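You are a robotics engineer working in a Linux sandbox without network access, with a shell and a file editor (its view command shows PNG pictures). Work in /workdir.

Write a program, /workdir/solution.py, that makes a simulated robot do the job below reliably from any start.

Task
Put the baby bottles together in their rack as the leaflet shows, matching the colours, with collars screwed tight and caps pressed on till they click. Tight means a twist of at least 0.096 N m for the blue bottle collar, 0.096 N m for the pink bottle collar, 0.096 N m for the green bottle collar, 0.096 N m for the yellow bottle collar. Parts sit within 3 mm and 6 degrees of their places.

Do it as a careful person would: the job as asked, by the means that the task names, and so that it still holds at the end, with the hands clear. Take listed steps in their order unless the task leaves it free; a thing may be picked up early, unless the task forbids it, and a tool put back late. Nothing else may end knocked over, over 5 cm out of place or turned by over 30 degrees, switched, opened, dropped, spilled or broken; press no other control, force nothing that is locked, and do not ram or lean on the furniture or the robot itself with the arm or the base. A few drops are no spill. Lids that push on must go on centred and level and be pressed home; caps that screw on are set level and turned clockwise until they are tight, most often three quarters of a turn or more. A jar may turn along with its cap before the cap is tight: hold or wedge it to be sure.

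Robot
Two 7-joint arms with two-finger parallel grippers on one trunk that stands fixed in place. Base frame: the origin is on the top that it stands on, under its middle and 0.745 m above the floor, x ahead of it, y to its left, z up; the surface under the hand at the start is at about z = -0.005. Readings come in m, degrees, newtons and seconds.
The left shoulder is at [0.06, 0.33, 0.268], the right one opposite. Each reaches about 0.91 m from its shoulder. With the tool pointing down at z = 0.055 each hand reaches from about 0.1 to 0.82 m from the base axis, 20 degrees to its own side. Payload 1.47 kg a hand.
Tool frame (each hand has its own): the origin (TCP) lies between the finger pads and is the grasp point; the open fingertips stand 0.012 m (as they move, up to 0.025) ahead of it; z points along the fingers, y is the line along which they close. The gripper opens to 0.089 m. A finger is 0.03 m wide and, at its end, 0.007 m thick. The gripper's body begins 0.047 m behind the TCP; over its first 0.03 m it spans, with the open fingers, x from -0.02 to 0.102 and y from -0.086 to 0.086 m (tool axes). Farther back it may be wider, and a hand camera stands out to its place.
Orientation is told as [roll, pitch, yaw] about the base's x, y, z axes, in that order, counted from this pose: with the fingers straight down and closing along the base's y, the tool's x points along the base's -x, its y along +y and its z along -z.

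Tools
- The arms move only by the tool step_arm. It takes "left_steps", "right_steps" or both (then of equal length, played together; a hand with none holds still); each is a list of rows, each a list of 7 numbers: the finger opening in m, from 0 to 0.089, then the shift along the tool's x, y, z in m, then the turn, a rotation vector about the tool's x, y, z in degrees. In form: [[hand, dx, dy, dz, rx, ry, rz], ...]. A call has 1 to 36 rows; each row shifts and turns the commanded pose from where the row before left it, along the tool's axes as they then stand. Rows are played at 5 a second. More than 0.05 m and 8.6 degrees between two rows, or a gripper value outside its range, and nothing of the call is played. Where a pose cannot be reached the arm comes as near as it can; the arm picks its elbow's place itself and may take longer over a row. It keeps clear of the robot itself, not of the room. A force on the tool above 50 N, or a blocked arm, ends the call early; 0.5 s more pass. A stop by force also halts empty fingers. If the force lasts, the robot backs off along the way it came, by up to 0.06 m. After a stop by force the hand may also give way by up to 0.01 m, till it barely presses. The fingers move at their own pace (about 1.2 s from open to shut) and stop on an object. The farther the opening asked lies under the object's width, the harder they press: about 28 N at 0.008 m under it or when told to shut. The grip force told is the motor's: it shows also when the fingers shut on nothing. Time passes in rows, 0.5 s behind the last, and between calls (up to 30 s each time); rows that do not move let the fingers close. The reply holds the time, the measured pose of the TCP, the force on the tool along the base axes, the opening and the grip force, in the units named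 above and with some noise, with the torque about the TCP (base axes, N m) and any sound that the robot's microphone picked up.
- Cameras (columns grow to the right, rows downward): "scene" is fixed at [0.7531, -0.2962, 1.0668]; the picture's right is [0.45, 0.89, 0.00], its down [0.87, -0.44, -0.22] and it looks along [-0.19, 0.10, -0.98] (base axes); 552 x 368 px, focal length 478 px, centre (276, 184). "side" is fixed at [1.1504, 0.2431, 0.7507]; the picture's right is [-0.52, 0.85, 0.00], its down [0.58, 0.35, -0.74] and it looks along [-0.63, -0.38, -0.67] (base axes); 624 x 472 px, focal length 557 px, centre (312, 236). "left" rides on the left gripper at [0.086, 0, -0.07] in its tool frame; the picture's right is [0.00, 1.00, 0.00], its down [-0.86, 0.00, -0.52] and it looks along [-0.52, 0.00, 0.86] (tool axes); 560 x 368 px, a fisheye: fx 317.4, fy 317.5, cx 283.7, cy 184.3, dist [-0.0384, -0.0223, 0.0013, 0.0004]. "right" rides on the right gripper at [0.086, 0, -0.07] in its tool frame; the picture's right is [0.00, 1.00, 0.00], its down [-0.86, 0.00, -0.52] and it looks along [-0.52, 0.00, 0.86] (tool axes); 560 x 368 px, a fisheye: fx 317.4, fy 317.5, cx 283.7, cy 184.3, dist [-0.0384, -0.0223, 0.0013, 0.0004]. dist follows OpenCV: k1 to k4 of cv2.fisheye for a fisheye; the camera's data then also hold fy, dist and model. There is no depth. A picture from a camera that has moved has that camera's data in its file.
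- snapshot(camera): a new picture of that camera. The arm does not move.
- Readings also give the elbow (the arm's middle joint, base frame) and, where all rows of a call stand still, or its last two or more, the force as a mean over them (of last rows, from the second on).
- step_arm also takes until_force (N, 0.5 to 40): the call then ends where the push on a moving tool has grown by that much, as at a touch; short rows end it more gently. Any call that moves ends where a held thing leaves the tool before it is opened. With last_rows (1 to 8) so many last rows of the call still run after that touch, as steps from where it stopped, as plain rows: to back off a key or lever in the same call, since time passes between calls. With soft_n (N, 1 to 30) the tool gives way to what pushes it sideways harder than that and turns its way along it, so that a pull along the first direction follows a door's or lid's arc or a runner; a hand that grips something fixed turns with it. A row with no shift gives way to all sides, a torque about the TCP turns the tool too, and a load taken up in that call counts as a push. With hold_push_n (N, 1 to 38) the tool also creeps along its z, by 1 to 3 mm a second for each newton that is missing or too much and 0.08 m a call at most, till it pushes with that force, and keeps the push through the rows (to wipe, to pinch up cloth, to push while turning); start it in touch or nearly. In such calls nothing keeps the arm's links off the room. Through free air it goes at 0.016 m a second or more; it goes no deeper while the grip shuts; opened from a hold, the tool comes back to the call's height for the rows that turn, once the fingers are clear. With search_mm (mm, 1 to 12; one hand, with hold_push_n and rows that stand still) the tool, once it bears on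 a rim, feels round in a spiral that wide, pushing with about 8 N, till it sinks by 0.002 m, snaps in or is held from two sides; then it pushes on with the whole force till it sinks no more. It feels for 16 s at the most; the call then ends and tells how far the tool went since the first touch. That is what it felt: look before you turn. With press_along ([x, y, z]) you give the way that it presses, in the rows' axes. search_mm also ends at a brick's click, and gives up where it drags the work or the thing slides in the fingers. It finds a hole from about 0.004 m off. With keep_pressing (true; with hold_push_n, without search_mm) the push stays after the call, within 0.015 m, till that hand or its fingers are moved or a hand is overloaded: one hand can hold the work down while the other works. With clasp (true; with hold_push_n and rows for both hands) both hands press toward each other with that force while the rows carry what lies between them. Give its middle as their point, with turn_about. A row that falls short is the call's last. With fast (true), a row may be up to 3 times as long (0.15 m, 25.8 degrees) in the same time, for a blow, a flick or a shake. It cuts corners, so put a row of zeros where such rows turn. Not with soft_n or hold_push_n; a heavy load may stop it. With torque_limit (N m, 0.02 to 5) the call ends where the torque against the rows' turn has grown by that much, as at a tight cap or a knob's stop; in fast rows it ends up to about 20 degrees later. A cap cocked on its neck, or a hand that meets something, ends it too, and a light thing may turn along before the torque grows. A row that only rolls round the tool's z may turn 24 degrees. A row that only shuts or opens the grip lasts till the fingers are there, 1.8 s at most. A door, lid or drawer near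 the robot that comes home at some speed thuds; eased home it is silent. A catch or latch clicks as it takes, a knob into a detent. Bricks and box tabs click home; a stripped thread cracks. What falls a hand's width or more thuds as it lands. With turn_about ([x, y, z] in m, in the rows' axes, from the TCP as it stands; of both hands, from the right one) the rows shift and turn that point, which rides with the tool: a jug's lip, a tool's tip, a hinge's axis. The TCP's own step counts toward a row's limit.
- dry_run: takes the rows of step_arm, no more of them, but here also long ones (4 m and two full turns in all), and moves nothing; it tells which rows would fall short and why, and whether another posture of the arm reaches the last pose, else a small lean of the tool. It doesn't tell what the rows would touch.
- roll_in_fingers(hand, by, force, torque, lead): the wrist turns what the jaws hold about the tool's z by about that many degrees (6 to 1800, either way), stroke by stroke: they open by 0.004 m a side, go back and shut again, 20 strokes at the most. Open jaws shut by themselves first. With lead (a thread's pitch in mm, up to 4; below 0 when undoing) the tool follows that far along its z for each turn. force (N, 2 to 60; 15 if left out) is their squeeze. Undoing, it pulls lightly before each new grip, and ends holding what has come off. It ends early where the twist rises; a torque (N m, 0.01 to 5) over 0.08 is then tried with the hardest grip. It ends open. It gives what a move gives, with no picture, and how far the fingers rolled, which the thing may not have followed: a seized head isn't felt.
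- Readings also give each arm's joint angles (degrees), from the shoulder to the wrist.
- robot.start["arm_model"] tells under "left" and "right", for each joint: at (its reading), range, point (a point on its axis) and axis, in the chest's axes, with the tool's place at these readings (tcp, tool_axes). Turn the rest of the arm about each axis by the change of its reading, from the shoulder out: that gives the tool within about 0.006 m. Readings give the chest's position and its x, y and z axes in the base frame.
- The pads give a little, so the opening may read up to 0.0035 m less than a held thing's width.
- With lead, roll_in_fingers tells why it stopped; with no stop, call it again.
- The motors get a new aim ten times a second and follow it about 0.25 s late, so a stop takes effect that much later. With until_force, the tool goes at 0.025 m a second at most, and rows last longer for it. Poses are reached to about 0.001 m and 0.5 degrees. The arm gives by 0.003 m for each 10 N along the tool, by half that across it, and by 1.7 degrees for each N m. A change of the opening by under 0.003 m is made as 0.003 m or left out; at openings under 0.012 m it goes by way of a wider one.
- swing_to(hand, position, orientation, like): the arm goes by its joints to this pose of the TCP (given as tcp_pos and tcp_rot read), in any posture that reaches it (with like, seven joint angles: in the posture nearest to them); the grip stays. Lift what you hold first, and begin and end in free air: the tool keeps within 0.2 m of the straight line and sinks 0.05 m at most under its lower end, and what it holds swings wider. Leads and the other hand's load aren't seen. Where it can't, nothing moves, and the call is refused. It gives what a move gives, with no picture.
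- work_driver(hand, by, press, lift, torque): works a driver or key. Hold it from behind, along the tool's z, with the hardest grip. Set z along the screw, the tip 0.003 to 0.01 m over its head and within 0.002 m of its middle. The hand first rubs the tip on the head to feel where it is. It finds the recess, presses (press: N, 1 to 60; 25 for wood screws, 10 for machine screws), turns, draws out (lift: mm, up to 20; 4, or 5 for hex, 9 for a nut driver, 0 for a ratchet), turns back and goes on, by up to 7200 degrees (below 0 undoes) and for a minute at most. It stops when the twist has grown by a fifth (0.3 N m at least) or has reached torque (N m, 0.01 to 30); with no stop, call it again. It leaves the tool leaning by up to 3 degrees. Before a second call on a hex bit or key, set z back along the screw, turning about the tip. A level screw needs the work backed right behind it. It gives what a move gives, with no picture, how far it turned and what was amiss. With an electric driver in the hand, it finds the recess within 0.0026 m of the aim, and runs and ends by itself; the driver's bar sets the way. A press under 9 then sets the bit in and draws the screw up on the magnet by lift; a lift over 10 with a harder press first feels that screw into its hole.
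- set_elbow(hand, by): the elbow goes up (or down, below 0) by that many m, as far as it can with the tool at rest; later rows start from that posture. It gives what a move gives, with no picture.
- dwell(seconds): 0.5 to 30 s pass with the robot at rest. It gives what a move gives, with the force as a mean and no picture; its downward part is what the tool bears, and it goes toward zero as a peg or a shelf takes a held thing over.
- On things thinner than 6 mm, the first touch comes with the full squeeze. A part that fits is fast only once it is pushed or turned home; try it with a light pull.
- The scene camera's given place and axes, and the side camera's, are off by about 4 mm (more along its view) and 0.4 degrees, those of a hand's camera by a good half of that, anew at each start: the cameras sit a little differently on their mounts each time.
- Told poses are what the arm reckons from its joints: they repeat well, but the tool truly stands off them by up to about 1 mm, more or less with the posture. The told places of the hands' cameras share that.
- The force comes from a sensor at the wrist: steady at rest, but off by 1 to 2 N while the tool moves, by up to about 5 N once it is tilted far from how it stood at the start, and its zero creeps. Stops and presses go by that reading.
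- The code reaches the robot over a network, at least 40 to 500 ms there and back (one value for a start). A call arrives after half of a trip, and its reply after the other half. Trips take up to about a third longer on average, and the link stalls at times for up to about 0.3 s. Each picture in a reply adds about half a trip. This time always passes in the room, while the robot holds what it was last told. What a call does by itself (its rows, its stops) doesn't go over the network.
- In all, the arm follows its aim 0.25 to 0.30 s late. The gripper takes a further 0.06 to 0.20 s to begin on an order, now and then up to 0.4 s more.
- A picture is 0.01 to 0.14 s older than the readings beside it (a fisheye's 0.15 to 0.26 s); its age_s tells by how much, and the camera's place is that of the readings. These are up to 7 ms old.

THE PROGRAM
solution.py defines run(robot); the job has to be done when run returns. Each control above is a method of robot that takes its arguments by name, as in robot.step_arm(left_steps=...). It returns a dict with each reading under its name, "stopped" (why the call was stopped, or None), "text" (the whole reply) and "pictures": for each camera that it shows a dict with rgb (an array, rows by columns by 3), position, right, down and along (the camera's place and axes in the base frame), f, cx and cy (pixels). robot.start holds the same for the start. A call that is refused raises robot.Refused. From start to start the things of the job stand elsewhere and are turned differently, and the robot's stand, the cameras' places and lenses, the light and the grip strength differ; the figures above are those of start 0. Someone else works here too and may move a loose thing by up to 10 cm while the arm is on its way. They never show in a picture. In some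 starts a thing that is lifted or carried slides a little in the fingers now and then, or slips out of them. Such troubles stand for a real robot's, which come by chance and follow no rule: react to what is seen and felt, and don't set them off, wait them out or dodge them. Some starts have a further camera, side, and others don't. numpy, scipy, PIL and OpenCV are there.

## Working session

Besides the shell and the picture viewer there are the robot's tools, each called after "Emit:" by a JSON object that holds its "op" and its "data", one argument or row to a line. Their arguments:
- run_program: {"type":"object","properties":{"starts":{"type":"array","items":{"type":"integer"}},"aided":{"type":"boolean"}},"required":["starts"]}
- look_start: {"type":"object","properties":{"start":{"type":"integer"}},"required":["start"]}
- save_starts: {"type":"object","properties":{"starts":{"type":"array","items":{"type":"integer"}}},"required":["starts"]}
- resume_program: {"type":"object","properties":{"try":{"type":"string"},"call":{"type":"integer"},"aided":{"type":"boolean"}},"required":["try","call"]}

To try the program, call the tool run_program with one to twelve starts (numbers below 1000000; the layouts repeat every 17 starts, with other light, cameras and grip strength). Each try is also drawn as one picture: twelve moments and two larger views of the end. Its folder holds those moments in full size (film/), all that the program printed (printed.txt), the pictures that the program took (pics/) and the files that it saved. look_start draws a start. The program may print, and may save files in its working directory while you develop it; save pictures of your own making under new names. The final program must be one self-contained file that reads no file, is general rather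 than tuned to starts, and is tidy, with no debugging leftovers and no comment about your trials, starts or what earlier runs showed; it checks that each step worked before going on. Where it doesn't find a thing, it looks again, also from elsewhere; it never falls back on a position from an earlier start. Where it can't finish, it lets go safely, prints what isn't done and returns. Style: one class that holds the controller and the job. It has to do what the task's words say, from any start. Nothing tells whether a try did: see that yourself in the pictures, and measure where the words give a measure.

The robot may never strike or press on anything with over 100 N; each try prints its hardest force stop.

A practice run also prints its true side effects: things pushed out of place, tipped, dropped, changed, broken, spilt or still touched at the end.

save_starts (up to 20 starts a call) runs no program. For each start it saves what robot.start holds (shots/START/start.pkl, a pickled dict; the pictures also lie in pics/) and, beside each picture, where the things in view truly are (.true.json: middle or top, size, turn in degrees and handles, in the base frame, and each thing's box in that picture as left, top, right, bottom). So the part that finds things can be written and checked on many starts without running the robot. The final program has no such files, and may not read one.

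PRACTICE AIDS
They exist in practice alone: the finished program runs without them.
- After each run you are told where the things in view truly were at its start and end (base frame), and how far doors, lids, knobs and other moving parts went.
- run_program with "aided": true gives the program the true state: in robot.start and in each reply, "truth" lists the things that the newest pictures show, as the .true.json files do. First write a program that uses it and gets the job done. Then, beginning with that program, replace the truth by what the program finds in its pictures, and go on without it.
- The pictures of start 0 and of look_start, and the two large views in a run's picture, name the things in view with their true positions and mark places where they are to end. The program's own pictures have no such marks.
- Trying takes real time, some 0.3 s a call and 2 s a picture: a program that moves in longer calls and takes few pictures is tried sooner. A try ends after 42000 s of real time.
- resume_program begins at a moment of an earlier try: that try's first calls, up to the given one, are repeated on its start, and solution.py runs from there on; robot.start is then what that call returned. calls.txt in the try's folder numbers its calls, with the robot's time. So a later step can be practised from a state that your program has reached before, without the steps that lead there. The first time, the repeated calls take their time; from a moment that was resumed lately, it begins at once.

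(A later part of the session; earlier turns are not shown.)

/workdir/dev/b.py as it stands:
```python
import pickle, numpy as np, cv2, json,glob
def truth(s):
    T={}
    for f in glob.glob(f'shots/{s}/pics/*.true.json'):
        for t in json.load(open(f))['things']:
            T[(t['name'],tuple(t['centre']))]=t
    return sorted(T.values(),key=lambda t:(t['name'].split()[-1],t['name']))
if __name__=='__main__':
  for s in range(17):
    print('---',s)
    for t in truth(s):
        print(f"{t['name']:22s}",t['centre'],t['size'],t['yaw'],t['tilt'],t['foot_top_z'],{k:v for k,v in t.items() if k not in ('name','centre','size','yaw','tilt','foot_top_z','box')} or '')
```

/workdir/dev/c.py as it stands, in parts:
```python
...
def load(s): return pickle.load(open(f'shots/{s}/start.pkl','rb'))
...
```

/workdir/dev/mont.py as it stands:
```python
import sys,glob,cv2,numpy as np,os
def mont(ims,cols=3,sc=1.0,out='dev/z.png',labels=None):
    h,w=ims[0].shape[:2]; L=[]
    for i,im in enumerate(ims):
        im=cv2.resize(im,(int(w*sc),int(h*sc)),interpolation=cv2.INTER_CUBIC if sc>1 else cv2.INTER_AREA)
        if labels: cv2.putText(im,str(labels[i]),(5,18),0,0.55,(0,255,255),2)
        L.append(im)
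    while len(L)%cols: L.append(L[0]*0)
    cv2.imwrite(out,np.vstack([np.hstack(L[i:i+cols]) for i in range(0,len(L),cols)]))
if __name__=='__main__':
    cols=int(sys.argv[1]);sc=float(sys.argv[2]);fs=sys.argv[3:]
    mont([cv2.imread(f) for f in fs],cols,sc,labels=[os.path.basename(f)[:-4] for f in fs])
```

View /workdir/dev/z.png

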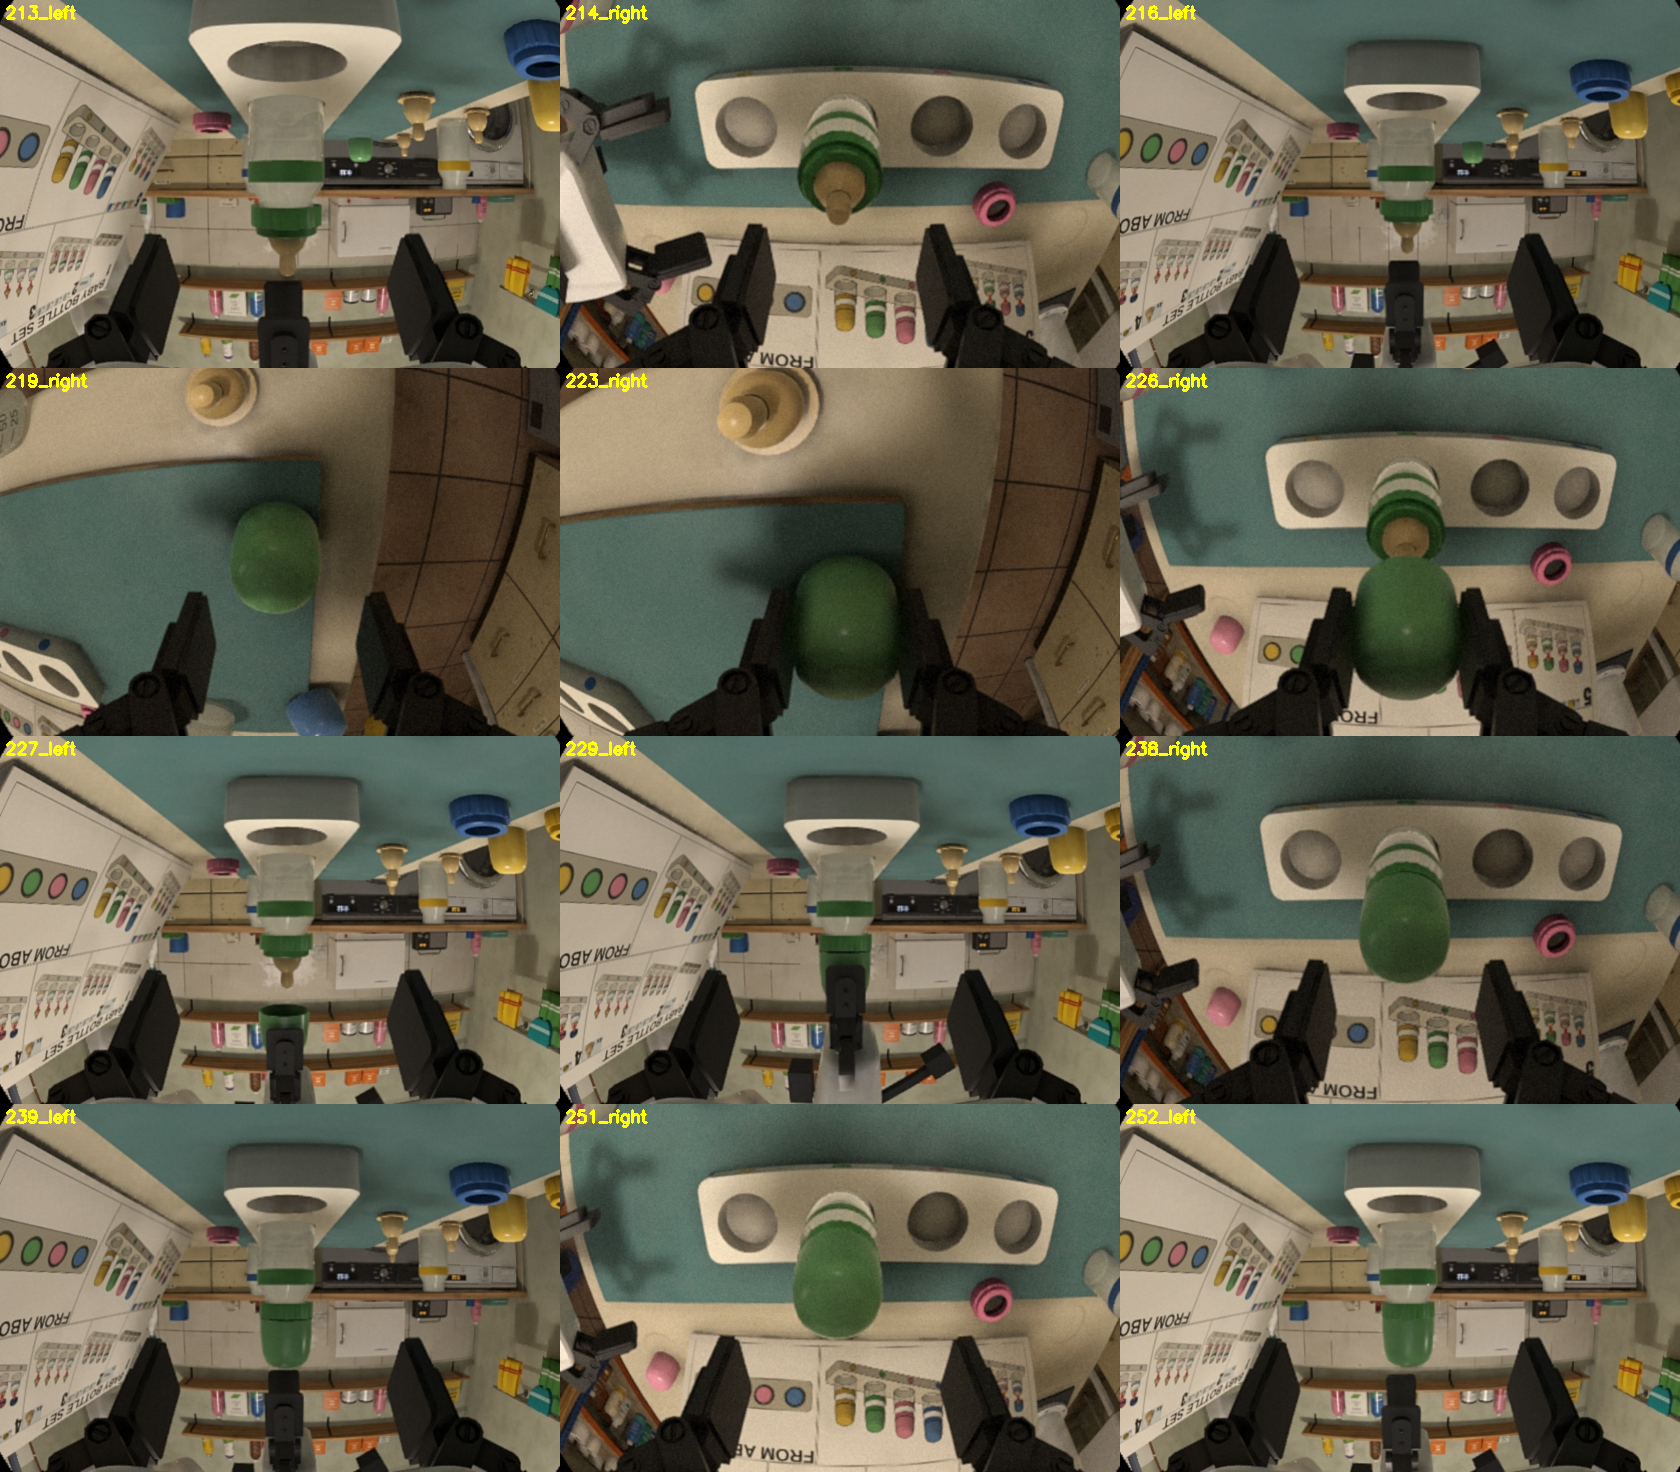

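```bash
cd /workdir; python3 - <<'E'
import pickle,sys,cv2
sys.path.insert(0,'dev')
from mont import mont
S=pickle.load(open('runs/004_start0/shots.pkl','rb'))
I=[1,2,6,7,9,10,12,13,15]
mont([S[i]['rgb'][:,:,::-1].copy() for i in I],3,1.1,labels=I)
E
python3 dev/b.py | awk '{print}' | head -150
```

```text
--- 0
blue baby bottle       [0.398, -0.36, 0.054] [0.05, 0.05, 0.099] -20.0 0 [0.004, 0.103] 
green baby bottle      [0.61, 0.101, 0.054] [0.05, 0.05, 0.099] 37.0 0 [0.004, 0.103] 
pink baby bottle       [0.729, 0.12, 0.054] [0.05, 0.05, 0.099] 67.0 0 [0.004, 0.103] 
yellow baby bottle     [0.707, -0.321, 0.045] [0.05, 0.05, 0.099] -22.0 0 [-0.005, 0.094] 
blue bottle cap        [0.391, -0.465, 0.023] [0.046, 0.046, 0.042] -25.0 22 [-0.006, 0.053] 
green bottle cap       [0.563, -0.476, 0.025] [0.046, 0.046, 0.042] -19.0 0 [0.004, 0.046] 
pink bottle cap        [0.389, 0.225, 0.016] [0.046, 0.046, 0.042] 108.0 0 [-0.005, 0.037] 
yellow bottle cap      [0.749, -0.102, 0.016] [0.046, 0.046, 0.042] 97.0 0 [-0.005, 0.037] 
blue bottle collar     [0.679, -0.008, 0.014] [0.047, 0.047, 0.019] 168.0 0 [0.004, 0.023] 
green bottle collar    [0.573, -0.246, 0.014] [0.047, 0.047, 0.019] -99.0 0 [0.004, 0.023] 
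pink bottle collar     [0.398, -0.201, 0.014] [0.047, 0.047, 0.019] -152.0 0 [0.004, 0.023] 
yellow bottle collar   [0.781, -0.02, 0.005] [0.047, 0.047, 0.019] -142.0 0 [-0.005, 0.014] 
bottle teat            [0.649, -0.471, 0.016] [0.036, 0.035, 0.042] -109.0 0 [-0.005, 0.037] 
bottle teat            [0.624, -0.151, 0.025] [0.036, 0.035, 0.042] -141.0 0 [0.004, 0.046] 
bottle teat            [0.634, -0.075, 0.025] [0.036, 0.035, 0.042] -163.0 0 [0.004, 0.046] 
bottle teat            [0.718, -0.241, 0.016] [0.036, 0.035, 0.042] 175.0 0 [-0.005, 0.037] 
--- 1
blue baby bottle       [0.501, -0.407, 0.053] [0.05, 0.05, 0.099] -129.0 0 [0.004, 0.103] 
green baby bottle      [0.382, -0.051, 0.053] [0.05, 0.05, 0.099] -131.0 0 [0.004, 0.103] 
pink baby bottle       [0.448, 0.224, 0.053] [0.05, 0.05, 0.099] 87.0 0 [0.004, 0.103] 
yellow baby bottle     [0.354, -0.334, 0.053] [0.05, 0.05, 0.099] -136.0 0 [0.004, 0.103] 
blue bottle cap        [0.349, -0.235, 0.025] [0.046, 0.046, 0.042] -69.0 0 [0.004, 0.046] 
green bottle cap       [0.676, -0.223, 0.016] [0.046, 0.046, 0.042] -105.0 0 [-0.005, 0.037] 
pink bottle cap        [0.669, -0.139, 0.02] [0.046, 0.046, 0.042] 6.0 14 [-0.007, 0.048] 
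yellow bottle cap      [0.696, 0.042, 0.021] [0.046, 0.046, 0.042] 132.0 14 [-0.008, 0.049] 
blue bottle collar     [0.575, 0.042, 0.013] [0.047, 0.047, 0.019] -26.0 0 [0.004, 0.023] 
green bottle collar    [0.57, -0.081, 0.013] [0.047, 0.047, 0.019] -95.0 0 [0.004, 0.023] 
pink bottle collar     [0.563, -0.323, 0.013] [0.047, 0.047, 0.019] -80.0 0 [0.004, 0.023] 
yellow bottle collar   [0.61, 0.284, 0.01] [0.047, 0.047, 0.019] 93.0 15 [-0.006, 0.026] 
bottle teat            [0.639, -0.433, 0.016] [0.036, 0.035, 0.042] -25.0 0 [-0.005, 0.037] 
bottle teat            [0.552, -0.147, 0.025] [0.036, 0.035, 0.042] -135.0 0 [0.004, 0.046] 
bottle teat            [0.567, -0.019, 0.025] [0.036, 0.035, 0.042] 2.0 0 [0.004, 0.046] 
bottle teat            [0.617, 0.118, 0.025] [0.036, 0.035, 0.042] 109.0 0 [0.004, 0.046] 
--- 2
blue baby bottle       [0.533, -0.166, 0.057] [0.05, 0.05, 0.099] -91.0 0 [0.008, 0.107] 
green baby bottle      [0.544, 0.31, 0.057] [0.05, 0.05, 0.099] 72.0 0 [0.008, 0.107] 
pink baby bottle       [0.341, 0.24, 0.057] [0.05, 0.05, 0.099] -171.0 0 [0.008, 0.107] 
yellow baby bottle     [0.676, -0.224, 0.057] [0.05, 0.05, 0.099] 119.0 0 [0.008, 0.107] 
blue bottle cap        [0.652, -0.317, 0.024] [0.046, 0.046, 0.042] 18.0 13 [-0.002, 0.051] 
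green bottle cap       [0.406, -0.288, 0.029] [0.046, 0.046, 0.042] 108.0 0 [0.008, 0.05] 
pink bottle cap        [0.522, 0.392, 0.029] [0.046, 0.046, 0.042] -172.0 0 [0.008, 0.05] 
yellow bottle cap      [0.652, 0.259, 0.02] [0.046, 0.046, 0.042] -55.0 0 [-0.001, 0.041] 
blue bottle collar     [0.538, 0.221, 0.017] [0.047, 0.047, 0.019] 20.0 0 [0.008, 0.027] 
green bottle collar    [0.565, -0.065, 0.017] [0.047, 0.047, 0.019] -131.0 0 [0.008, 0.027] 
pink bottle collar     [0.383, -0.041, 0.017] [0.047, 0.047, 0.019] 161.0 0 [0.008, 0.027] 
yellow bottle collar   [0.583, 0.423, 0.015] [0.047, 0.047, 0.019] -87.0 18 [-0.003, 0.033] 
bottle teat            [0.664, 0.156, 0.02] [0.036, 0.035, 0.042] -108.0 0 [-0.001, 0.041] 
bottle teat            [0.531, 0.086, 0.029] [0.036, 0.035, 0.042] -103.0 0 [0.008, 0.05] 
bottle teat            [0.585, 0.1, 0.029] [0.036, 0.035, 0.042] 97.0 0 [0.008, 0.05] 
bottle teat            [0.391, 0.364, 0.029] [0.036, 0.035, 0.042] -76.0 0 [0.008, 0.05] 
--- 3
blue baby bottle       [0.576, -0.173, 0.049] [0.05, 0.05, 0.099] -26.0 0 [0.0, 0.099] 
green baby bottle      [0.525, 0.33, 0.049] [0.05, 0.05, 0.099] -90.0 0 [0.0, 0.099] 
pink baby bottle       [0.449, 0.455, 0.049] [0.05, 0.05, 0.099] -134.0 0 [0.0, 0.099] 
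yellow baby bottle     [0.499, -0.239, 0.049] [0.05, 0.05, 0.099] 52.0 0 [0.0, 0.099] 
blue bottle cap        [0.375, -0.133, 0.019] [0.046, 0.046, 0.042] 128.0 23 [-0.012, 0.05] 
green bottle cap       [0.629, 0.098, 0.018] [0.046, 0.046, 0.042] 18.0 19 [-0.01, 0.046] 
pink bottle cap        [0.356, 0.461, 0.016] [0.046, 0.046, 0.042] 21.0 13 [-0.01, 0.043] 
yellow bottle cap      [0.321, 0.194, 0.021] [0.046, 0.046, 0.042] -44.0 0 [0.0, 0.042] 
blue bottle collar     [0.449, 0.3, 0.009] [0.047, 0.047, 0.019] -14.0 0 [0.0, 0.019] 
green bottle collar    [0.546, -0.01, 0.009] [0.047, 0.047, 0.019] 108.0 0 [0.0, 0.019] 
pink bottle collar     [0.668, -0.146, 0.009] [0.047, 0.047, 0.019] 40.0 0 [0.0, 0.019] 
yellow bottle collar   [0.609, 0.186, 0.006] [0.047, 0.047, 0.019] 41.0 16 [-0.012, 0.025] 
bottle teat            [0.683, -0.075, 0.012] [0.036, 0.035, 0.042] 100.0 0 [-0.009, 0.033] 
bottle teat            [0.556, 0.075, 0.021] [0.036, 0.035, 0.042] -43.0 0 [0.0, 0.042] 
bottle teat            [0.529, 0.158, 0.021] [0.036, 0.035, 0.042] 61.0 0 [0.0, 0.042] 
bottle teat            [0.553, 0.469, 0.012] [0.036, 0.035, 0.042] -19.0 0 [-0.009, 0.033] 
--- 4
blue baby bottle       [0.487, -0.223, 0.05] [0.05, 0.05, 0.099] -135.0 0 [0.0, 0.099] 
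green baby bottle      [0.445, 0.26, 0.05] [0.05, 0.05, 0.099] 85.0 0 [0.0, 0.099] 
pink baby bottle       [0.263, 0.359, 0.016] [0.05, 0.05, 0.099] 92.0 90 [-0.013, 0.045] 
yellow baby bottle     [0.361, -0.205, 0.039] [0.05, 0.05, 0.099] -11.0 51 [-0.015, 0.093] 
blue bottle cap        [0.727, -0.323, 0.012] [0.046, 0.046, 0.042] -86.0 0 [-0.009, 0.033] 
green bottle cap       [0.73, -0.193, 0.012] [0.046, 0.046, 0.042] -155.0 0 [-0.009, 0.033] 
pink bottle cap        [0.688, 0.277, 0.012] [0.046, 0.046, 0.042] 39.0 0 [-0.009, 0.033] 
yellow bottle cap      [0.68, 0.148, 0.012] [0.046, 0.046, 0.042] 51.0 0 [-0.009, 0.033] 
blue bottle collar     [0.593, 0.194, 0.01] [0.047, 0.047, 0.019] -2.0 0 [0.0, 0.019] 
green bottle collar    [0.629, -0.056, 0.01] [0.047, 0.047, 0.019] 89.0 0 [0.0, 0.019] 
pink bottle collar     [0.562, -0.18, 0.01] [0.047, 0.047, 0.019] 97.0 0 [0.0, 0.019] 
yellow bottle collar   [0.353, 0.238, 0.008] [0.047, 0.047, 0.019] -166.0 18 [-0.009, 0.024] 
bottle teat            [0.665, -0.333, 0.016] [0.036, 0.035, 0.042] -34.0 23 [-0.013, 0.045] 
bottle teat            [0.606, 0.036, 0.021] [0.036, 0.035, 0.042] -108.0 0 [0.0, 0.042] 
bottle teat            [0.565, 0.096, 0.021] [0.036, 0.035, 0.042] 15.0 0 [0.0, 0.042] 
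bottle teat            [0.588, 0.349, 0.021] [0.036, 0.035, 0.042] -74.0 0 [0.0, 0.042] 
--- 5
blue baby bottle       [0.445, -0.277, 0.057] [0.05, 0.05, 0.099] -65.0 0 [0.008, 0.107] 
green baby bottle      [0.742, 0.11, 0.048] [0.05, 0.05, 0.099] 179.0 0 [-0.001, 0.098] 
pink baby bottle       [0.527, 0.282, 0.057] [0.05, 0.05, 0.099] 61.0 0 [0.008, 0.107] 
yellow baby bottle     [0.426, -0.404, 0.057] [0.05, 0.05, 0.099] -40.0 0 [0.008, 0.107] 
blue bottle cap        [0.631, -0.376, 0.026] [0.046, 0.046, 0.042] 84.0 20 [-0.002, 0.054] 
green bottle cap       [0.539, -0.453, 0.027] [0.046, 0.046, 0.042] -85.0 23 [-0.004, 0.057] 
pink bottle cap        [0.431, 0.22, 0.026] [0.046, 0.046, 0.042] 180.0 20 [-0.003, 0.055] 
yellow bottle cap      [0.759, 0.18, 0.02] [0.046, 0.046, 0.042] -10.0 0 [-0.001, 0.041] 
blue bottle collar     [0.591, 0.044, 0.017] [0.047, 0.047, 0.019] -108.0 0 [0.008, 0.027] 
green bottle collar    [0.607, -0.237, 0.017] [0.047, 0.047, 0.019] 111.0 0 [0.008, 0.027] 
pink bottle collar     [0.515, -0.314, 0.017] [0.047, 0.047, 0.019] 178.0 0 [0.008, 0.027] 
yellow bottle collar   [0.577, 0.167, 0.017] [0.047, 0.047, 0.019] -67.0 0 [0.008, 0.027] 
bottle teat            [0.331, -0.306, 0.023] [0.036, 0.035, 0.042] -82.0 23 [-0.005, 0.051] 
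bottle teat            [0.586, -0.102, 0.029] [0.036, 0.035, 0.042] 126.0 0 [0.008, 0.05] 
bottle teat            [0.645, -0.036, 0.029] [0.036, 0.035, 0.042] 128.0 0 [0.008, 0.05] 
bottle teat            [0.673, 0.091, 0.029] [0.036, 0.035, 0.042] -13.0 0 [0.008, 0.05] 
--- 6
blue baby bottle       [0.352, -0.223, 0.016] [0.05, 0.05, 0.099] -80.0 90 [-0.019, 0.052] 
green baby bottle      [0.323, 0.335, 0.041] [0.05, 0.05, 0.099] -94.0 0 [-0.009, 0.09] 
pink baby bottle       [0.409, 0.159, 0.05] [0.05, 0.05, 0.099] 8.0 0 [0.0, 0.099] 
yellow baby bottle     [0.372, -0.36, 0.016] [0.05, 0.05, 0.099] 94.0 90 [-0.015, 0.048] 
blue bottle cap        [0.509, -0.325, 0.02] [0.046, 0.046, 0.042] 88.0 23 [-0.01, 0.049] 
green bottle cap       [0.661, -0.29, 0.021] [0.046, 0.046, 0.042] 174.0 0 [0.0, 0.042] 
pink bottle cap        [0.387, 0.259, 0.019] [0.046, 0.046, 0.042] -117.0 20 [-0.012, 0.05] 
yellow bottle cap      [0.448, 0.383, 0.021] [0.046, 0.046, 0.042] -172.0 0 [0.0, 0.042] 
blue bottle collar     [0.634, 0.252, 0.01] [0.047, 0.047, 0.019] 141.0 0 [0.0, 0.019] 
green bottle collar    [0.667, -0.078, 0.01] [0.047, 0.047, 0.019] 72.0 0 [0.0, 0.019] 
pink bottle collar     [0.496, -0.185, 0.01] [0.047, 0.047, 0.019] -147.0 0 [0.0, 0.019] 
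yellow bottle collar   [0.624, 0.333, 0.01] [0.047, 0.047, 0.019] -108.0 0 [0.0, 0.019] 
bottle teat            [0.684, -0.147, 0.021] [0.036, 0.035, 0.042] -7.0 0 [0.0, 0.042] 
bottle teat            [0.661, 0.038, 0.021] [0.036, 0.035, 0.042] 92.0 0 [0.0, 0.042] 
bottle teat            [0.591, 0.035, 0.021] [0.036, 0.035, 0.042] -42.0 0 [0.0, 0.042] 
bottle teat            [0.641, 0.429, 0.016] [0.036, 0.035, 0.042] -44.0 30 [-0.015, 0.046] 
--- 7
blue baby bottle       [0.397, -0.157, 0.054] [0.05, 0.05, 0.099] -73.0 0 [0.004, 0.103] 
green baby bottle      [0.601, 0.109, 0.054] [0.05, 0.05, 0.099] 174.0 0 [0.004, 0.103] 
pink baby bottle       [0.402, 0.19, 0.02] [0.05, 0.05, 0.099] 78.0 90 [-0.015, 0.056] 
yellow baby bottle     [0.434, -0.42, 0.054] [0.05, 0.05, 0.099] -22.0 0 [0.004, 0.103] 
blue bottle cap        [0.343, -0.356, 0.025] [0.046, 0.046, 0.042] 88.0 0 [0.004, 0.046] 
green bottle cap       [0.507, -0.486, 0.025] [0.046, 0.046, 0.042] -18.0 0 [0.004, 0.046] 
pink bottle cap        [0.677, 0.192, 0.025] [0.046, 0.046, 0.042] -125.0 0 [0.004, 0.046] 
yellow bottle cap      [0.748, -0.037, 0.016] [0.046, 0.046, 0.042] -137.0 0 [-0.005, 0.037] 
blue bottle collar     [0.608, -0.04, 0.014] [0.047, 0.047, 0.019] -101.0 0 [0.004, 0.023] 
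green bottle collar    [0.55, -0.259, 0.014] [0.047, 0.047, 0.019] -146.0 0 [0.004, 0.023] 
pink bottle collar     [0.444, -0.336, 0.014] [0.047, 0.047, 0.019] -30.0 0 [0.004, 0.023] 
yellow bottle collar   [0.568, 0.206, 0.014] [0.047, 0.047, 0.019] 131.0 0 [0.004, 0.023] 
bottle teat            [0.708, -0.184, 0.016] [0.036, 0.035, 0.042] -58.0 0 [-0.005, 0.037] 
bottle teat            [0.619, -0.185, 0.025] [0.036, 0.035, 0.042] 75.0 0 [0.004, 0.046] 
bottle teat            [0.574, -0.126, 0.025] [0.036, 0.035, 0.042] 78.0 0 [0.004, 0.046] 
bottle teat            [0.78, 0.127, 0.016] [0.036, 0.035, 0.042] 137.0 0 [-0.005, 0.037] 
--- 8
blue baby bottle       [0.432, -0.148, 0.055] [0.05, 0.05, 0.099] -124.0 0 [0.006, 0.105] 
green baby bottle      [0.475, 0.194, 0.055] [0.05, 0.05, 0.099] -162.0 0 [0.006, 0.105] 
pink baby bottle       [0.491, 0.264, 0.055] [0.05, 0.05, 0.099] -87.0 0 [0.006, 0.105] 
yellow baby bottle     [0.479, -0.361, 0.055] [0.05, 0.05, 0.099] -170.0 0 [0.006, 0.105] 
blue bottle cap        [0.605, -0.379, 0.027] [0.046, 0.046, 0.042] -58.0 0 [0.006, 0.048] 
green bottle cap       [0.737, -0.241, 0.018] [0.046, 0.046, 0.042] 80.0 0 [-0.003, 0.039] 
pink bottle cap        [0.767, 0.222, 0.018] [0.046, 0.046, 0.042] -112.0 0 [-0.003, 0.039] 
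yellow bottle cap      [0.592, 0.266, 0.027] [0.046, 0.046, 0.042] 100.0 0 [0.006, 0.048] 
blue bottle collar     [0.67, 0.076, 0.015] [0.047, 0.047, 0.019] 23.0 0 [0.006, 0.025] 
green bottle collar    [0.623, -0.159, 0.015] [0.047, 0.047, 0.019] 23.0 0 [0.006, 0.025] 
pink bottle collar     [0.737, -0.36, 0.006] [0.047, 0.047, 0.019] -84.0 0 [-0.003, 0.016] 
yellow bottle collar   [0.77, -0.01, 0.006] [0.047, 0.047, 0.019] 136.0 0 [-0.003, 0.016] 
bottle teat            [0.407, -0.327, 0.021] [0.036, 0.035, 0.042] -41.0 23 [-0.008, 0.05] 
```

View /workdir/dev/z.png

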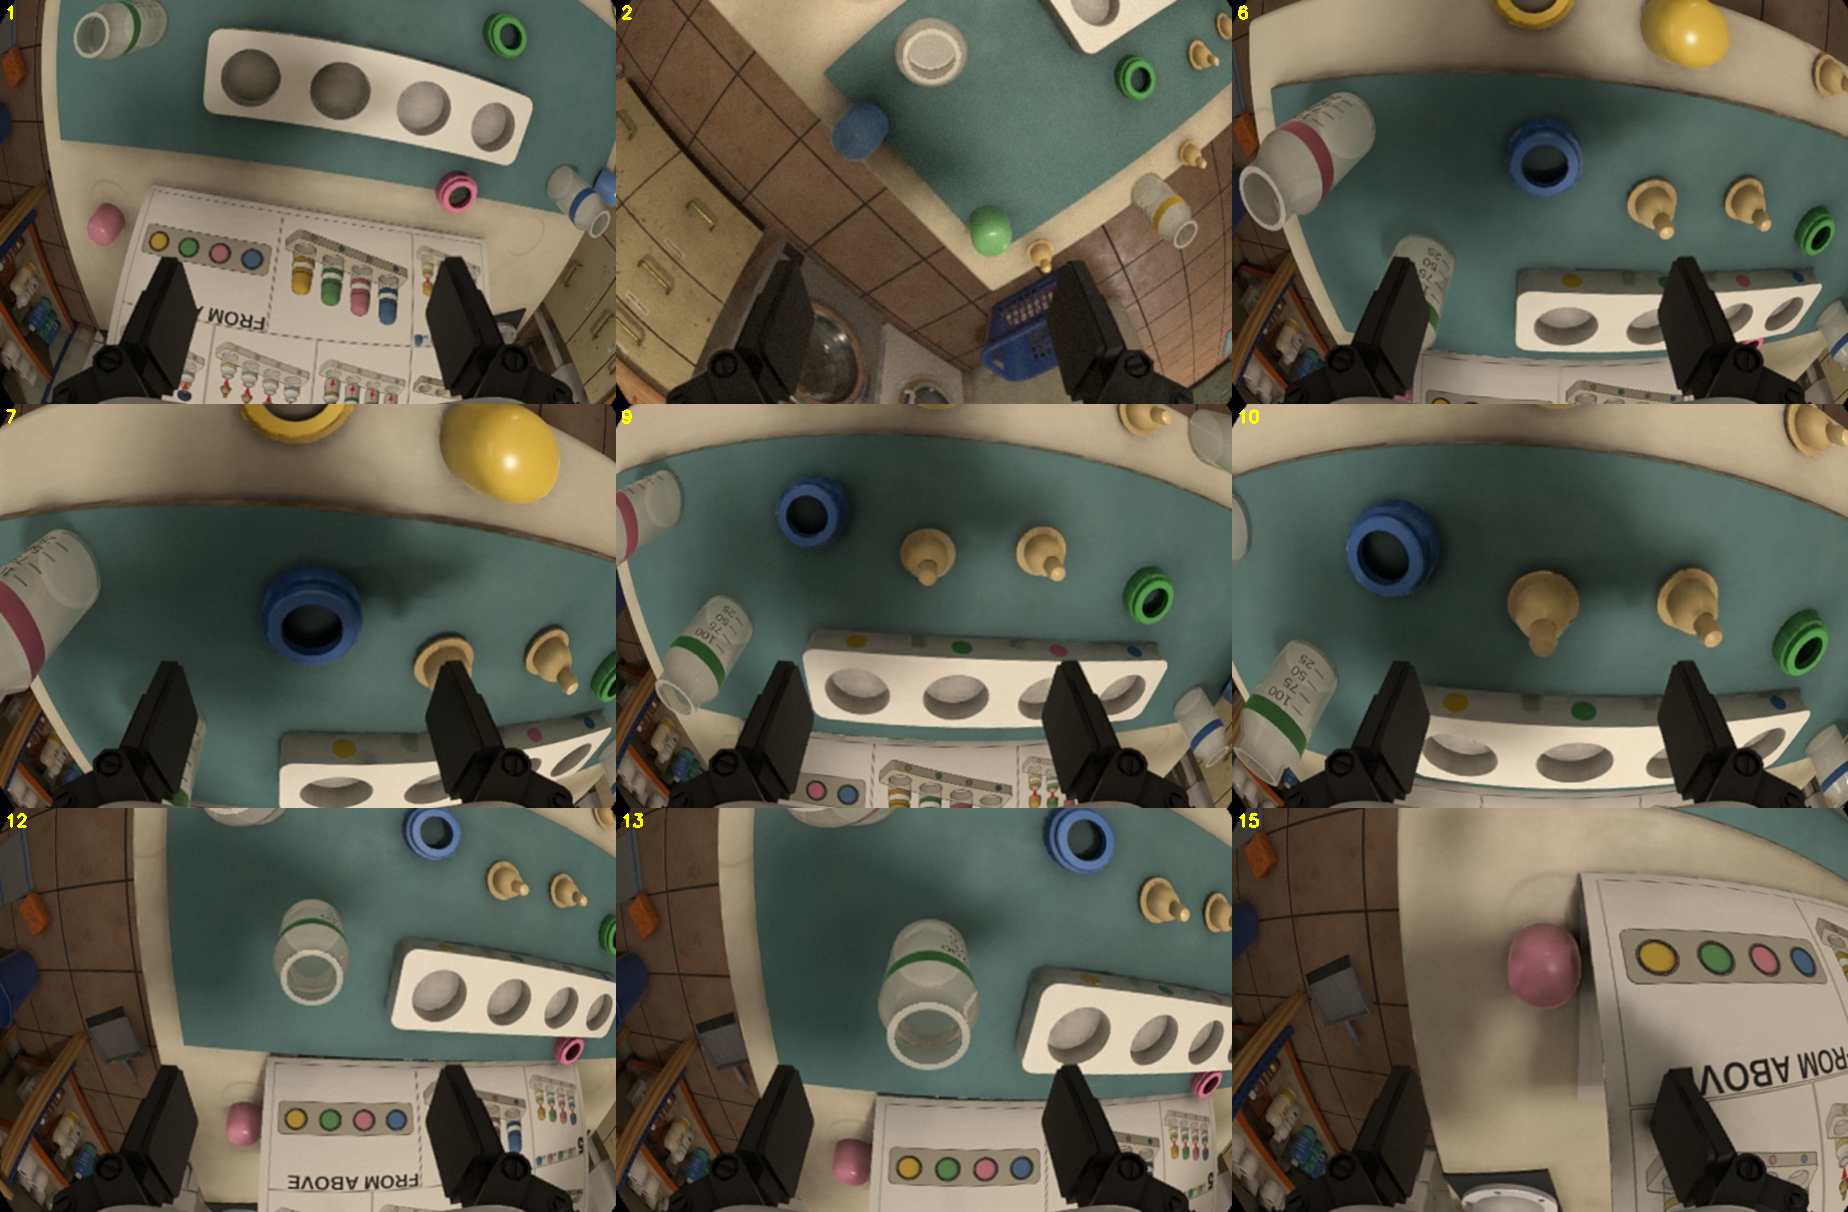

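View /workdir/dev/m_scene0.png

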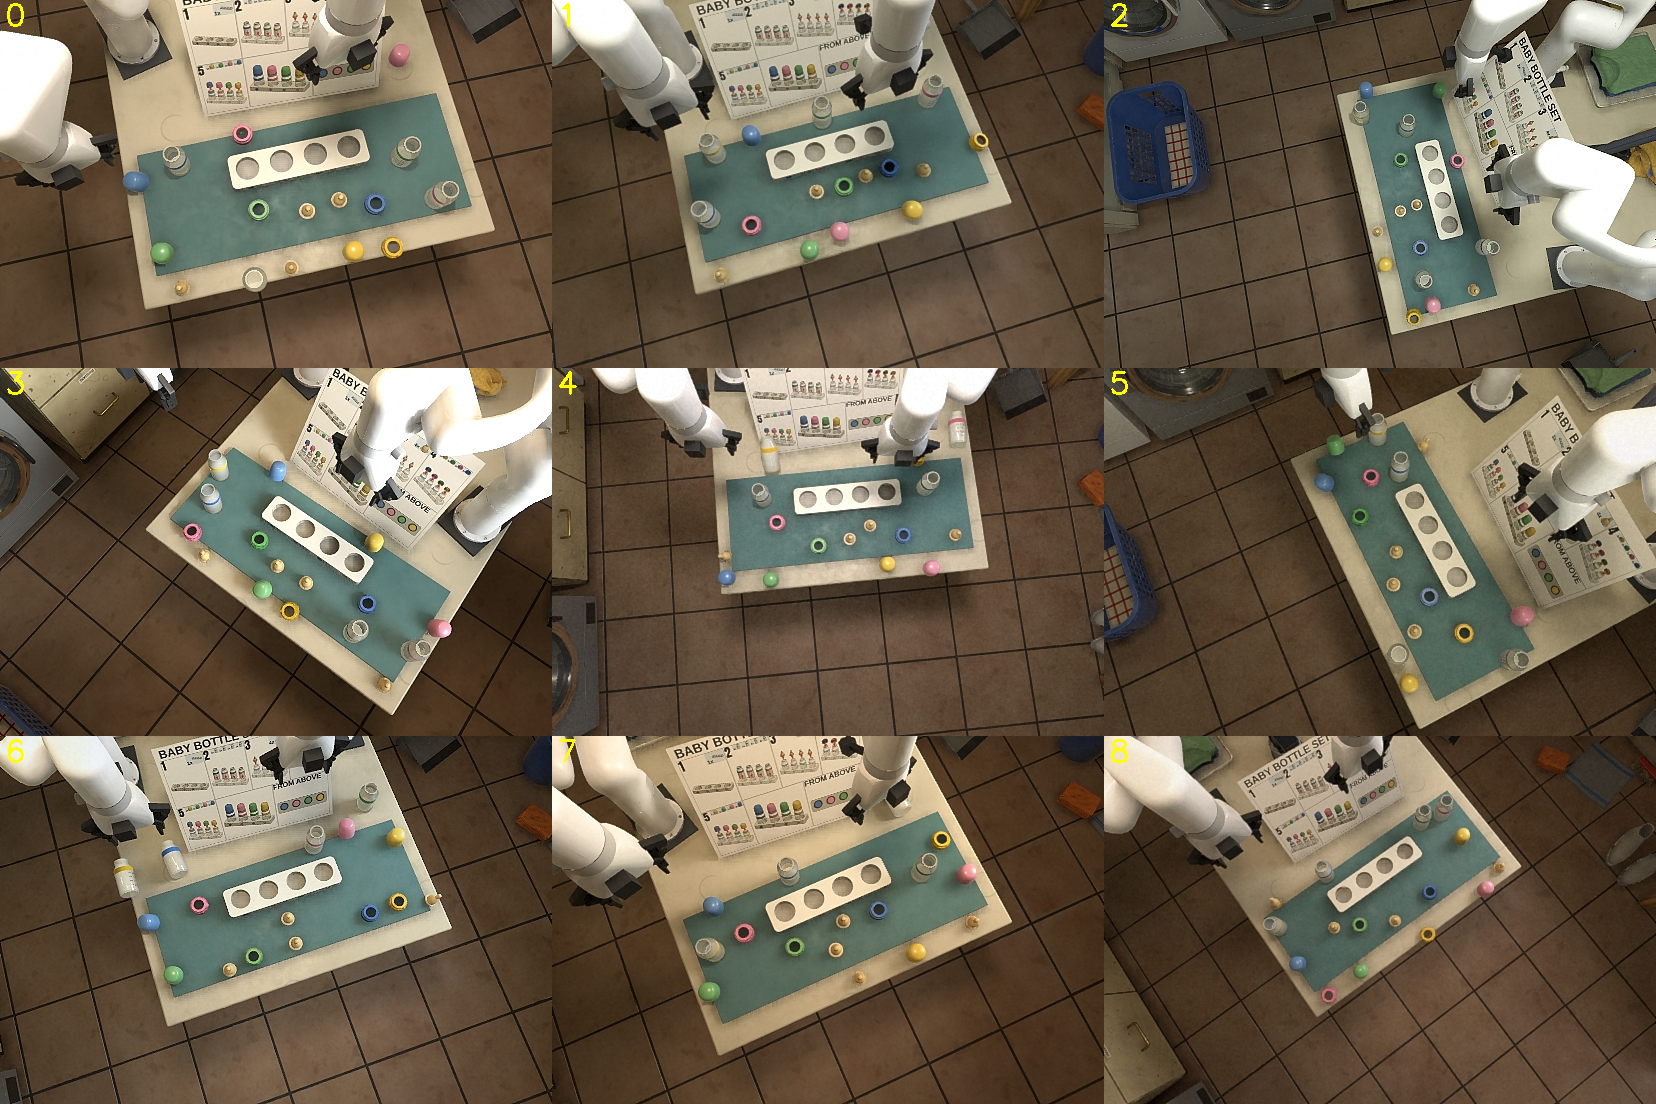

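```bash
cd /workdir; python3 - <<'E'
import pickle,numpy as np
for s in range(17):
    d=pickle.load(open(f'shots/{s}/start.pkl','rb'))
    print(s,d['left_tcp_pos'],d['left_tcp_rot'],d['left_joint angles'],'|',d['right_tcp_pos'],d['right_joint angles'],d['chest position'])
import json
for h in ('left','right'): print(json.dumps(d['arm_model'][h]))
print(d.keys())
E
head -30 runs/004_start0/calls.txt | cut -c1-200; grep swing runs/004_start0/printed.txt | cut -c1-330 | head
```

```text
0 [0.4619, -0.0306, 0.3271] [0.0, 0.0, 0.0] [29.4, 12.7, 14.5, 85.3, -3.2, 82.4, -136.0] | [0.4082, -0.4999, 0.2518] [-64.6, -20.4, 34.4, 129.7, 12.2, 68.0, 143.3] [-0.0001, 0.0, 0.2681]
1 [0.511, 0.0152, 0.3132] [0.0, 0.0, 0.0] [15.2, 15.4, 23.6, 84.9, -6.2, 80.9, -141.0] | [0.4072, -0.3453, 0.3134] [68.3, -47.2, -48.3, 125.2, -33.4, 90.4, -149.3] [0.0001, -0.0001, 0.2678]
2 [0.3796, 0.0981, 0.3196] [-0.1, 0.0, 0.1] [48.8, -16.8, -11.0, 118.8, -3.2, 77.6, -141.0] | [0.4114, -0.2109, 0.2672] [65.1, -27.3, -39.2, 130.2, -17.7, 72.5, -145.4] [-0.0001, -0.0001, 0.268]
3 [0.3742, 0.1159, 0.3069] [0.0, 0.0, 0.0] [40.1, -19.3, -5.0, 123.3, -1.7, 75.9, -144.1] | [0.5496, -0.3302, 0.307] [103.9, -33.4, -83.3, 99.8, -33.3, 85.4, -155.1] [-0.0002, -0.0001, 0.2681]
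4 [0.4448, 0.1276, 0.2522] [0.0, 0.0, 0.0] [36.9, -7.5, -8.7, 121.1, -1.2, 66.4, -151.2] | [0.4402, -0.3021, 0.2728] [74.6, -38.5, -55.3, 126.4, -31.4, 79.7, -147.8] [-0.0001, 0.0, 0.2681]
5 [0.3869, 0.0609, 0.3236] [0.0, 0.0, 0.0] [36.2, -10.9, 3.0, 112.8, 0.6, 78.0, -141.0] | [0.5495, -0.3298, 0.3237] [106.2, -38.5, -80.1, 96.5, -37.8, 91.0, -152.0] [-0.0001, 0.0001, 0.2682]
6 [0.3746, 0.1149, 0.3493] [0.0, 0.0, 0.1] [51.1, -19.4, -13.7, 115.9, -4.5, 83.0, -141.2] | [0.3938, -0.2433, 0.2968] [63.3, -35.2, -37.5, 129.8, -21.0, 79.9, -145.1] [0.0003, 0.0001, 0.268]
7 [0.4617, 0.0395, 0.2577] [-0.1, -0.1, -0.1] [24.5, 3.9, 11.7, 107.5, -0.8, 68.6, -143.5] | [0.3466, -0.4057, 0.3441] [71.4, -67.5, -41.7, 124.6, -41.0, 110.6, -144.4] [-0.0, -0.0, 0.2681]
8 [0.3903, 0.0392, 0.3315] [-0.1, -0.1, 0.1] [37.2, -7.8, 3.9, 108.4, 0.5, 79.2, -139.0] | [0.3693, -0.2781, 0.331] [61.5, -42.8, -35.1, 128.2, -23.0, 89.1, -145.4] [-0.0001, 0.0001, 0.268]
9 [0.3879, 0.0507, 0.2829] [0.0, 0.0, 0.0] [36.0, -9.1, 4.1, 117.6, 0.7, 71.4, -140.1] | [0.4312, -0.2972, 0.3362] [81.0, -43.5, -51.8, 117.5, -32.9, 92.4, -143.1] [-0.0, -0.0, 0.268]
10 [0.4622, 0.013, 0.3359] [0.1, 0.1, -0.1] [27.2, 7.0, 12.0, 91.0, -1.5, 82.3, -140.8] | [0.4519, -0.4546, 0.2547] [-62.7, -16.4, 40.9, 125.1, 11.5, 67.8, 152.7] [0.0001, -0.0, 0.2681]
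11 [0.3909, 0.0323, 0.3148] [0.0, -0.1, 0.1] [44.5, -6.7, -2.3, 110.0, -0.3, 76.6, -137.6] | [0.365, -0.2843, 0.3187] [60.7, -44.5, -35.4, 130.9, -24.1, 88.0, -145.4] [-0.0001, 0.0001, 0.2681]
12 [0.3613, 0.1496, 0.3286] [-0.1, 0.1, 0.1] [57.6, -26.9, -20.9, 124.2, -9.3, 81.3, -139.7] | [0.3606, -0.1528, 0.3473] [61.3, -27.8, -23.3, 121.2, -10.7, 84.7, -138.6] [0.0001, 0.0, 0.268]
13 [0.4545, 0.0873, 0.262] [0.0, 0.0, 0.0] [24.6, -2.4, 6.9, 114.1, 0.3, 68.3, -148.6] | [0.4337, -0.3299, 0.2616] [40.5, -24.6, -34.9, 130.7, -14.6, 70.5, -166.9] [-0.0002, 0.0001, 0.2681]
14 [0.4463, 0.1211, 0.2582] [0.0, 0.1, 0.0] [39.2, -6.9, -10.3, 119.4, -1.3, 67.5, -150.5] | [0.3615, -0.2887, 0.3224] [60.5, -45.6, -35.2, 130.8, -24.3, 89.1, -145.5] [0.0, -0.0, 0.268]
15 [0.3791, 0.1006, 0.302] [-0.1, -0.1, 0.1] [49.1, -17.2, -11.6, 121.9, -3.5, 74.8, -141.0] | [0.4006, -0.2313, 0.3075] [64.2, -32.3, -37.2, 126.6, -19.2, 80.6, -145.4] [0.0001, -0.0002, 0.2677]
16 [0.446, 0.1235, 0.2781] [0.0, 0.0, 0.0] [39.4, -7.8, -10.5, 117.0, -1.5, 70.6, -150.6] | [0.4143, -0.3365, 0.2522] [70.5, -48.2, -54.6, 133.0, -37.9, 81.9, -146.4] [-0.0001, -0.0002, 0.268]
{"at": [39.35, -7.78, -10.54, 117.03, -1.51, 70.63, -150.59], "range": [[-175.0, 175.0], [-116.0, 118.0], [-175.0, 175.0], [-3.0, 181.0], [-175.0, 175.0], [-95.0, 178.0], [-175.0, 175.0]], "point": [[0.06, 0.33, 0.0], [0.06, 0.33, 0.0], [0.0293, 0.3551, 0.2903], [0.075, 0.3301, 0.2973], [0.3799, 0.1607, 0.2568], [0.3799, 0.1607, 0.2568], [0.4461, 0.1234, 0.1598]], "axis": [[0.0, 0.0, -1.0], [0.6341, 0.7733, 0.0], [0.1046, -0.0858, -0.9908], [0.4832, 0.8752, -0.0248], [-0.8219, 0.4631, 0.3317], [0.491, 0.8712, 0.0001], [0.0, -0.0001, 1.0]], "slides": [false, false, false, false, false, false, false], "tcp": [0.4461, 0.1234, 0.01], "tool_axes":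 [[-1.0, -0.0001, 0.0], [-0.0001, 1.0, 0.0001], [0.0, 0.0001, -1.0]]}
{"at": [70.55, -48.16, -54.63, 133.01, -37.89, 81.93, -146.42], "range": [[-175.0, 175.0], [-116.0, 118.0], [-175.0, 175.0], [-3.0, 181.0], [-175.0, 175.0], [-95.0, 178.0], [-175.0, 175.0]], "point": [[0.06, -0.33, 0.0], [0.06, -0.33, 0.0], [-0.0127, -0.5358, 0.1955], [0.0344, -0.531, 0.2181], [0.3505, -0.3786, 0.2309], [0.3505, -0.3786, 0.2309], [0.414, -0.3366, 0.1339]], "axis": [[0.0, 0.0, 1.0], [-0.9429, 0.3331, 0.0], [-0.2481, -0.7025, 0.6671], [-0.3647, 0.7057, 0.6075], [0.8255, 0.5468, -0.1397], [-0.5524, 0.8336, -0.0008], [0.001, -0.0003, -1.0]], "slides": [false, false, false, false, false, false, false], "tcp": [0.4141, -0.3367, -0.0159], "tool_axes": [[-1.0, 0.0009, -0.001], [0.0009, 1.0, -0.0003], [0.001, -0.0003, -1.0]]}
dict_keys(['stopped', 'text', 'time', 'left_tcp_pos', 'left_tcp_rot', 'left_contact_force', 'left_torque', 'left_width', 'left_gripper_force', 'left_joint angles', 'left_elbow', 'right_tcp_pos', 'right_tcp_rot', 'right_contact_force', 'right_torque', 'right_width', 'right_gripper_force', 'right_joint angles', 'right_elbow', 'chest position', 'chest axes', 'pictures', 'arm_model'])
1 0.1 s snapshot
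2 1.5 s step_arm
3 4.4 s step_arm
4 4.6 s snapshot
5 7.6 s step_arm
6 7.8 s snapshot
7 10.2 s step_arm
8 10.4 s snapshot
9 11.8 s step_arm
10 12.0 s snapshot
11 12.3 s snapshot
12 12.7 s snapshot
13 14.6 s step_arm
14 15.9 s step_arm
15 16.1 s snapshot
16 17.2 s step_arm
17 17.5 s snapshot
18 20.0 s step_arm
19 20.4 s snapshot
20 21.8 s step_arm
21 24.3 s step_arm
22 25.6 s step_arm
23 25.8 s snapshot
24 27.1 s step_arm
25 27.3 s snapshot
26 29.9 s step_arm
27 30.1 s snapshot
28 31.8 s step_arm
29 34.4 s step_arm
30 35.4 s step_arm
```

```bash
cd /workdir; grep -B1 swing runs/006_start0/calls.txt | head -40; grep swing runs/006_start0/printed.txt | cut -c1-400 | head -8; ls -la --time-style=full-iso runs/006_start0/pics | head -8;  ls -la --time-style=full-iso runs/006_start0/; cat dev/a.py | head -30
```

```text
1 3.7 s swing_to
2 7.5 s swing_to
swing[ -3. -17.   0. 127.  -0.  70.  -3.] t 3.7 right [0.4502, -0.3496, 0.2702] [0.0, 0.3, 179.9] F [0.8, -0.2, 0.3] T [0.03, 0.1, 0.0] w 0.0887 0.0 [-3.3, -16.8, 0.4, 127.2, 0.2, 69.3, -2.9] None []
swing[25. 13.  0. 94.  0. 73. 10.] t 7.5 left [0.5501, 0.1003, 0.2697] [0.2, -0.2, 165.2] F [-0.2, -0.1, -0.3] T [0.01, -0.04, 0.0] w 0.0887 0.0 [28.5, 12.7, -3.9, 94.3, 1.1, 73.2, 9.5] None []
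total 6560
drwxr-xr-x 2 agent agent   4096 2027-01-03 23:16:26.545549887 +0000 .
drwxr-xr-x 4 agent agent   4096 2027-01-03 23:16:48.378198683 +0000 ..
-rw-r--r-- 1 agent agent    273 1970-01-01 00:00:00.000000000 +0000 000_left.json
-rw-r--r-- 1 agent agent 285891 1970-01-01 00:00:00.000000000 +0000 000_left.png
-rw-r--r-- 1 agent agent    272 1970-01-01 00:00:00.000000000 +0000 000_right.json
-rw-r--r-- 1 agent agent 333243 1970-01-01 00:00:00.000000000 +0000 000_right.png
-rw-r--r-- 1 agent agent    197 1970-01-01 00:00:00.000000000 +0000 000_scene.json
total 11808
drwxr-xr-x  4 agent agent     4096 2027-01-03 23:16:48.378198683 +0000 .
drwxr-xr-x 13 agent agent     4096 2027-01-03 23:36:57.378249677 +0000 ..
-rw-r--r--  1 agent agent      844 1970-01-01 00:00:00.000000000 +0000 calls.txt
drwxr-xr-x  2 agent agent     4096 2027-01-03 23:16:48.330198681 +0000 film
-rw-r--r--  1 agent agent  1451013 1970-01-01 00:00:00.000000000 +0000 film.png
drwxr-xr-x  2 agent agent     4096 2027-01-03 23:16:26.545549887 +0000 pics
-rw-r--r--  1 agent agent     6879 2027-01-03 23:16:28.490197844 +0000 printed.txt
-rw-r--r--  1 agent agent 10598506 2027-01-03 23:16:28.502197845 +0000 shots.pkl
-rw-r--r--  1 agent agent     5701 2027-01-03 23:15:05.674274793 +0000 solution.py
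import pickle, numpy as np, cv2, json
def load(s): return pickle.load(open(f'shots/{s}/start.pkl','rb'))
for cam,sc in (('side',0.85),('scene',1.0)):
  for k,grp in enumerate((range(0,9),range(9,17))):
    ims=[]
    for s in grp:
        d=load(s); im=d['pictures'][cam]['rgb'].copy()
        im=cv2.resize(im,(624,472) if cam=='side' else (552,368))
        cv2.putText(im,str(s),(5,25),0,1,(255,255,0),2)
        ims.append(im)
    while len(ims)<9: ims.append(ims[0]*0)
    M=np.vstack([np.hstack(ims[i*3:i*3+3]) for i in range(3)])
    cv2.imwrite(f'dev/m_{cam}{k}.png',M[:,:,::-1])
d=load(0)
im=d['pictures']['side']['rgb']
cv2.imwrite('dev/z.png',cv2.resize(im,None,fx=3,fy=3,interpolation=cv2.INTER_CUBIC)[:,:,::-1])
for s in range(17):
    d=load(s)
    print(s,d['left_tcp_pos'],d['left_tcp_rot'],d['right_tcp_pos'],d['right_tcp_rot'],d['chest position'],{c:(p['rgb'].shape[:2],p['f'],np.round(p['position'],2).tolist()) for c,p in d['pictures'].items()})
```

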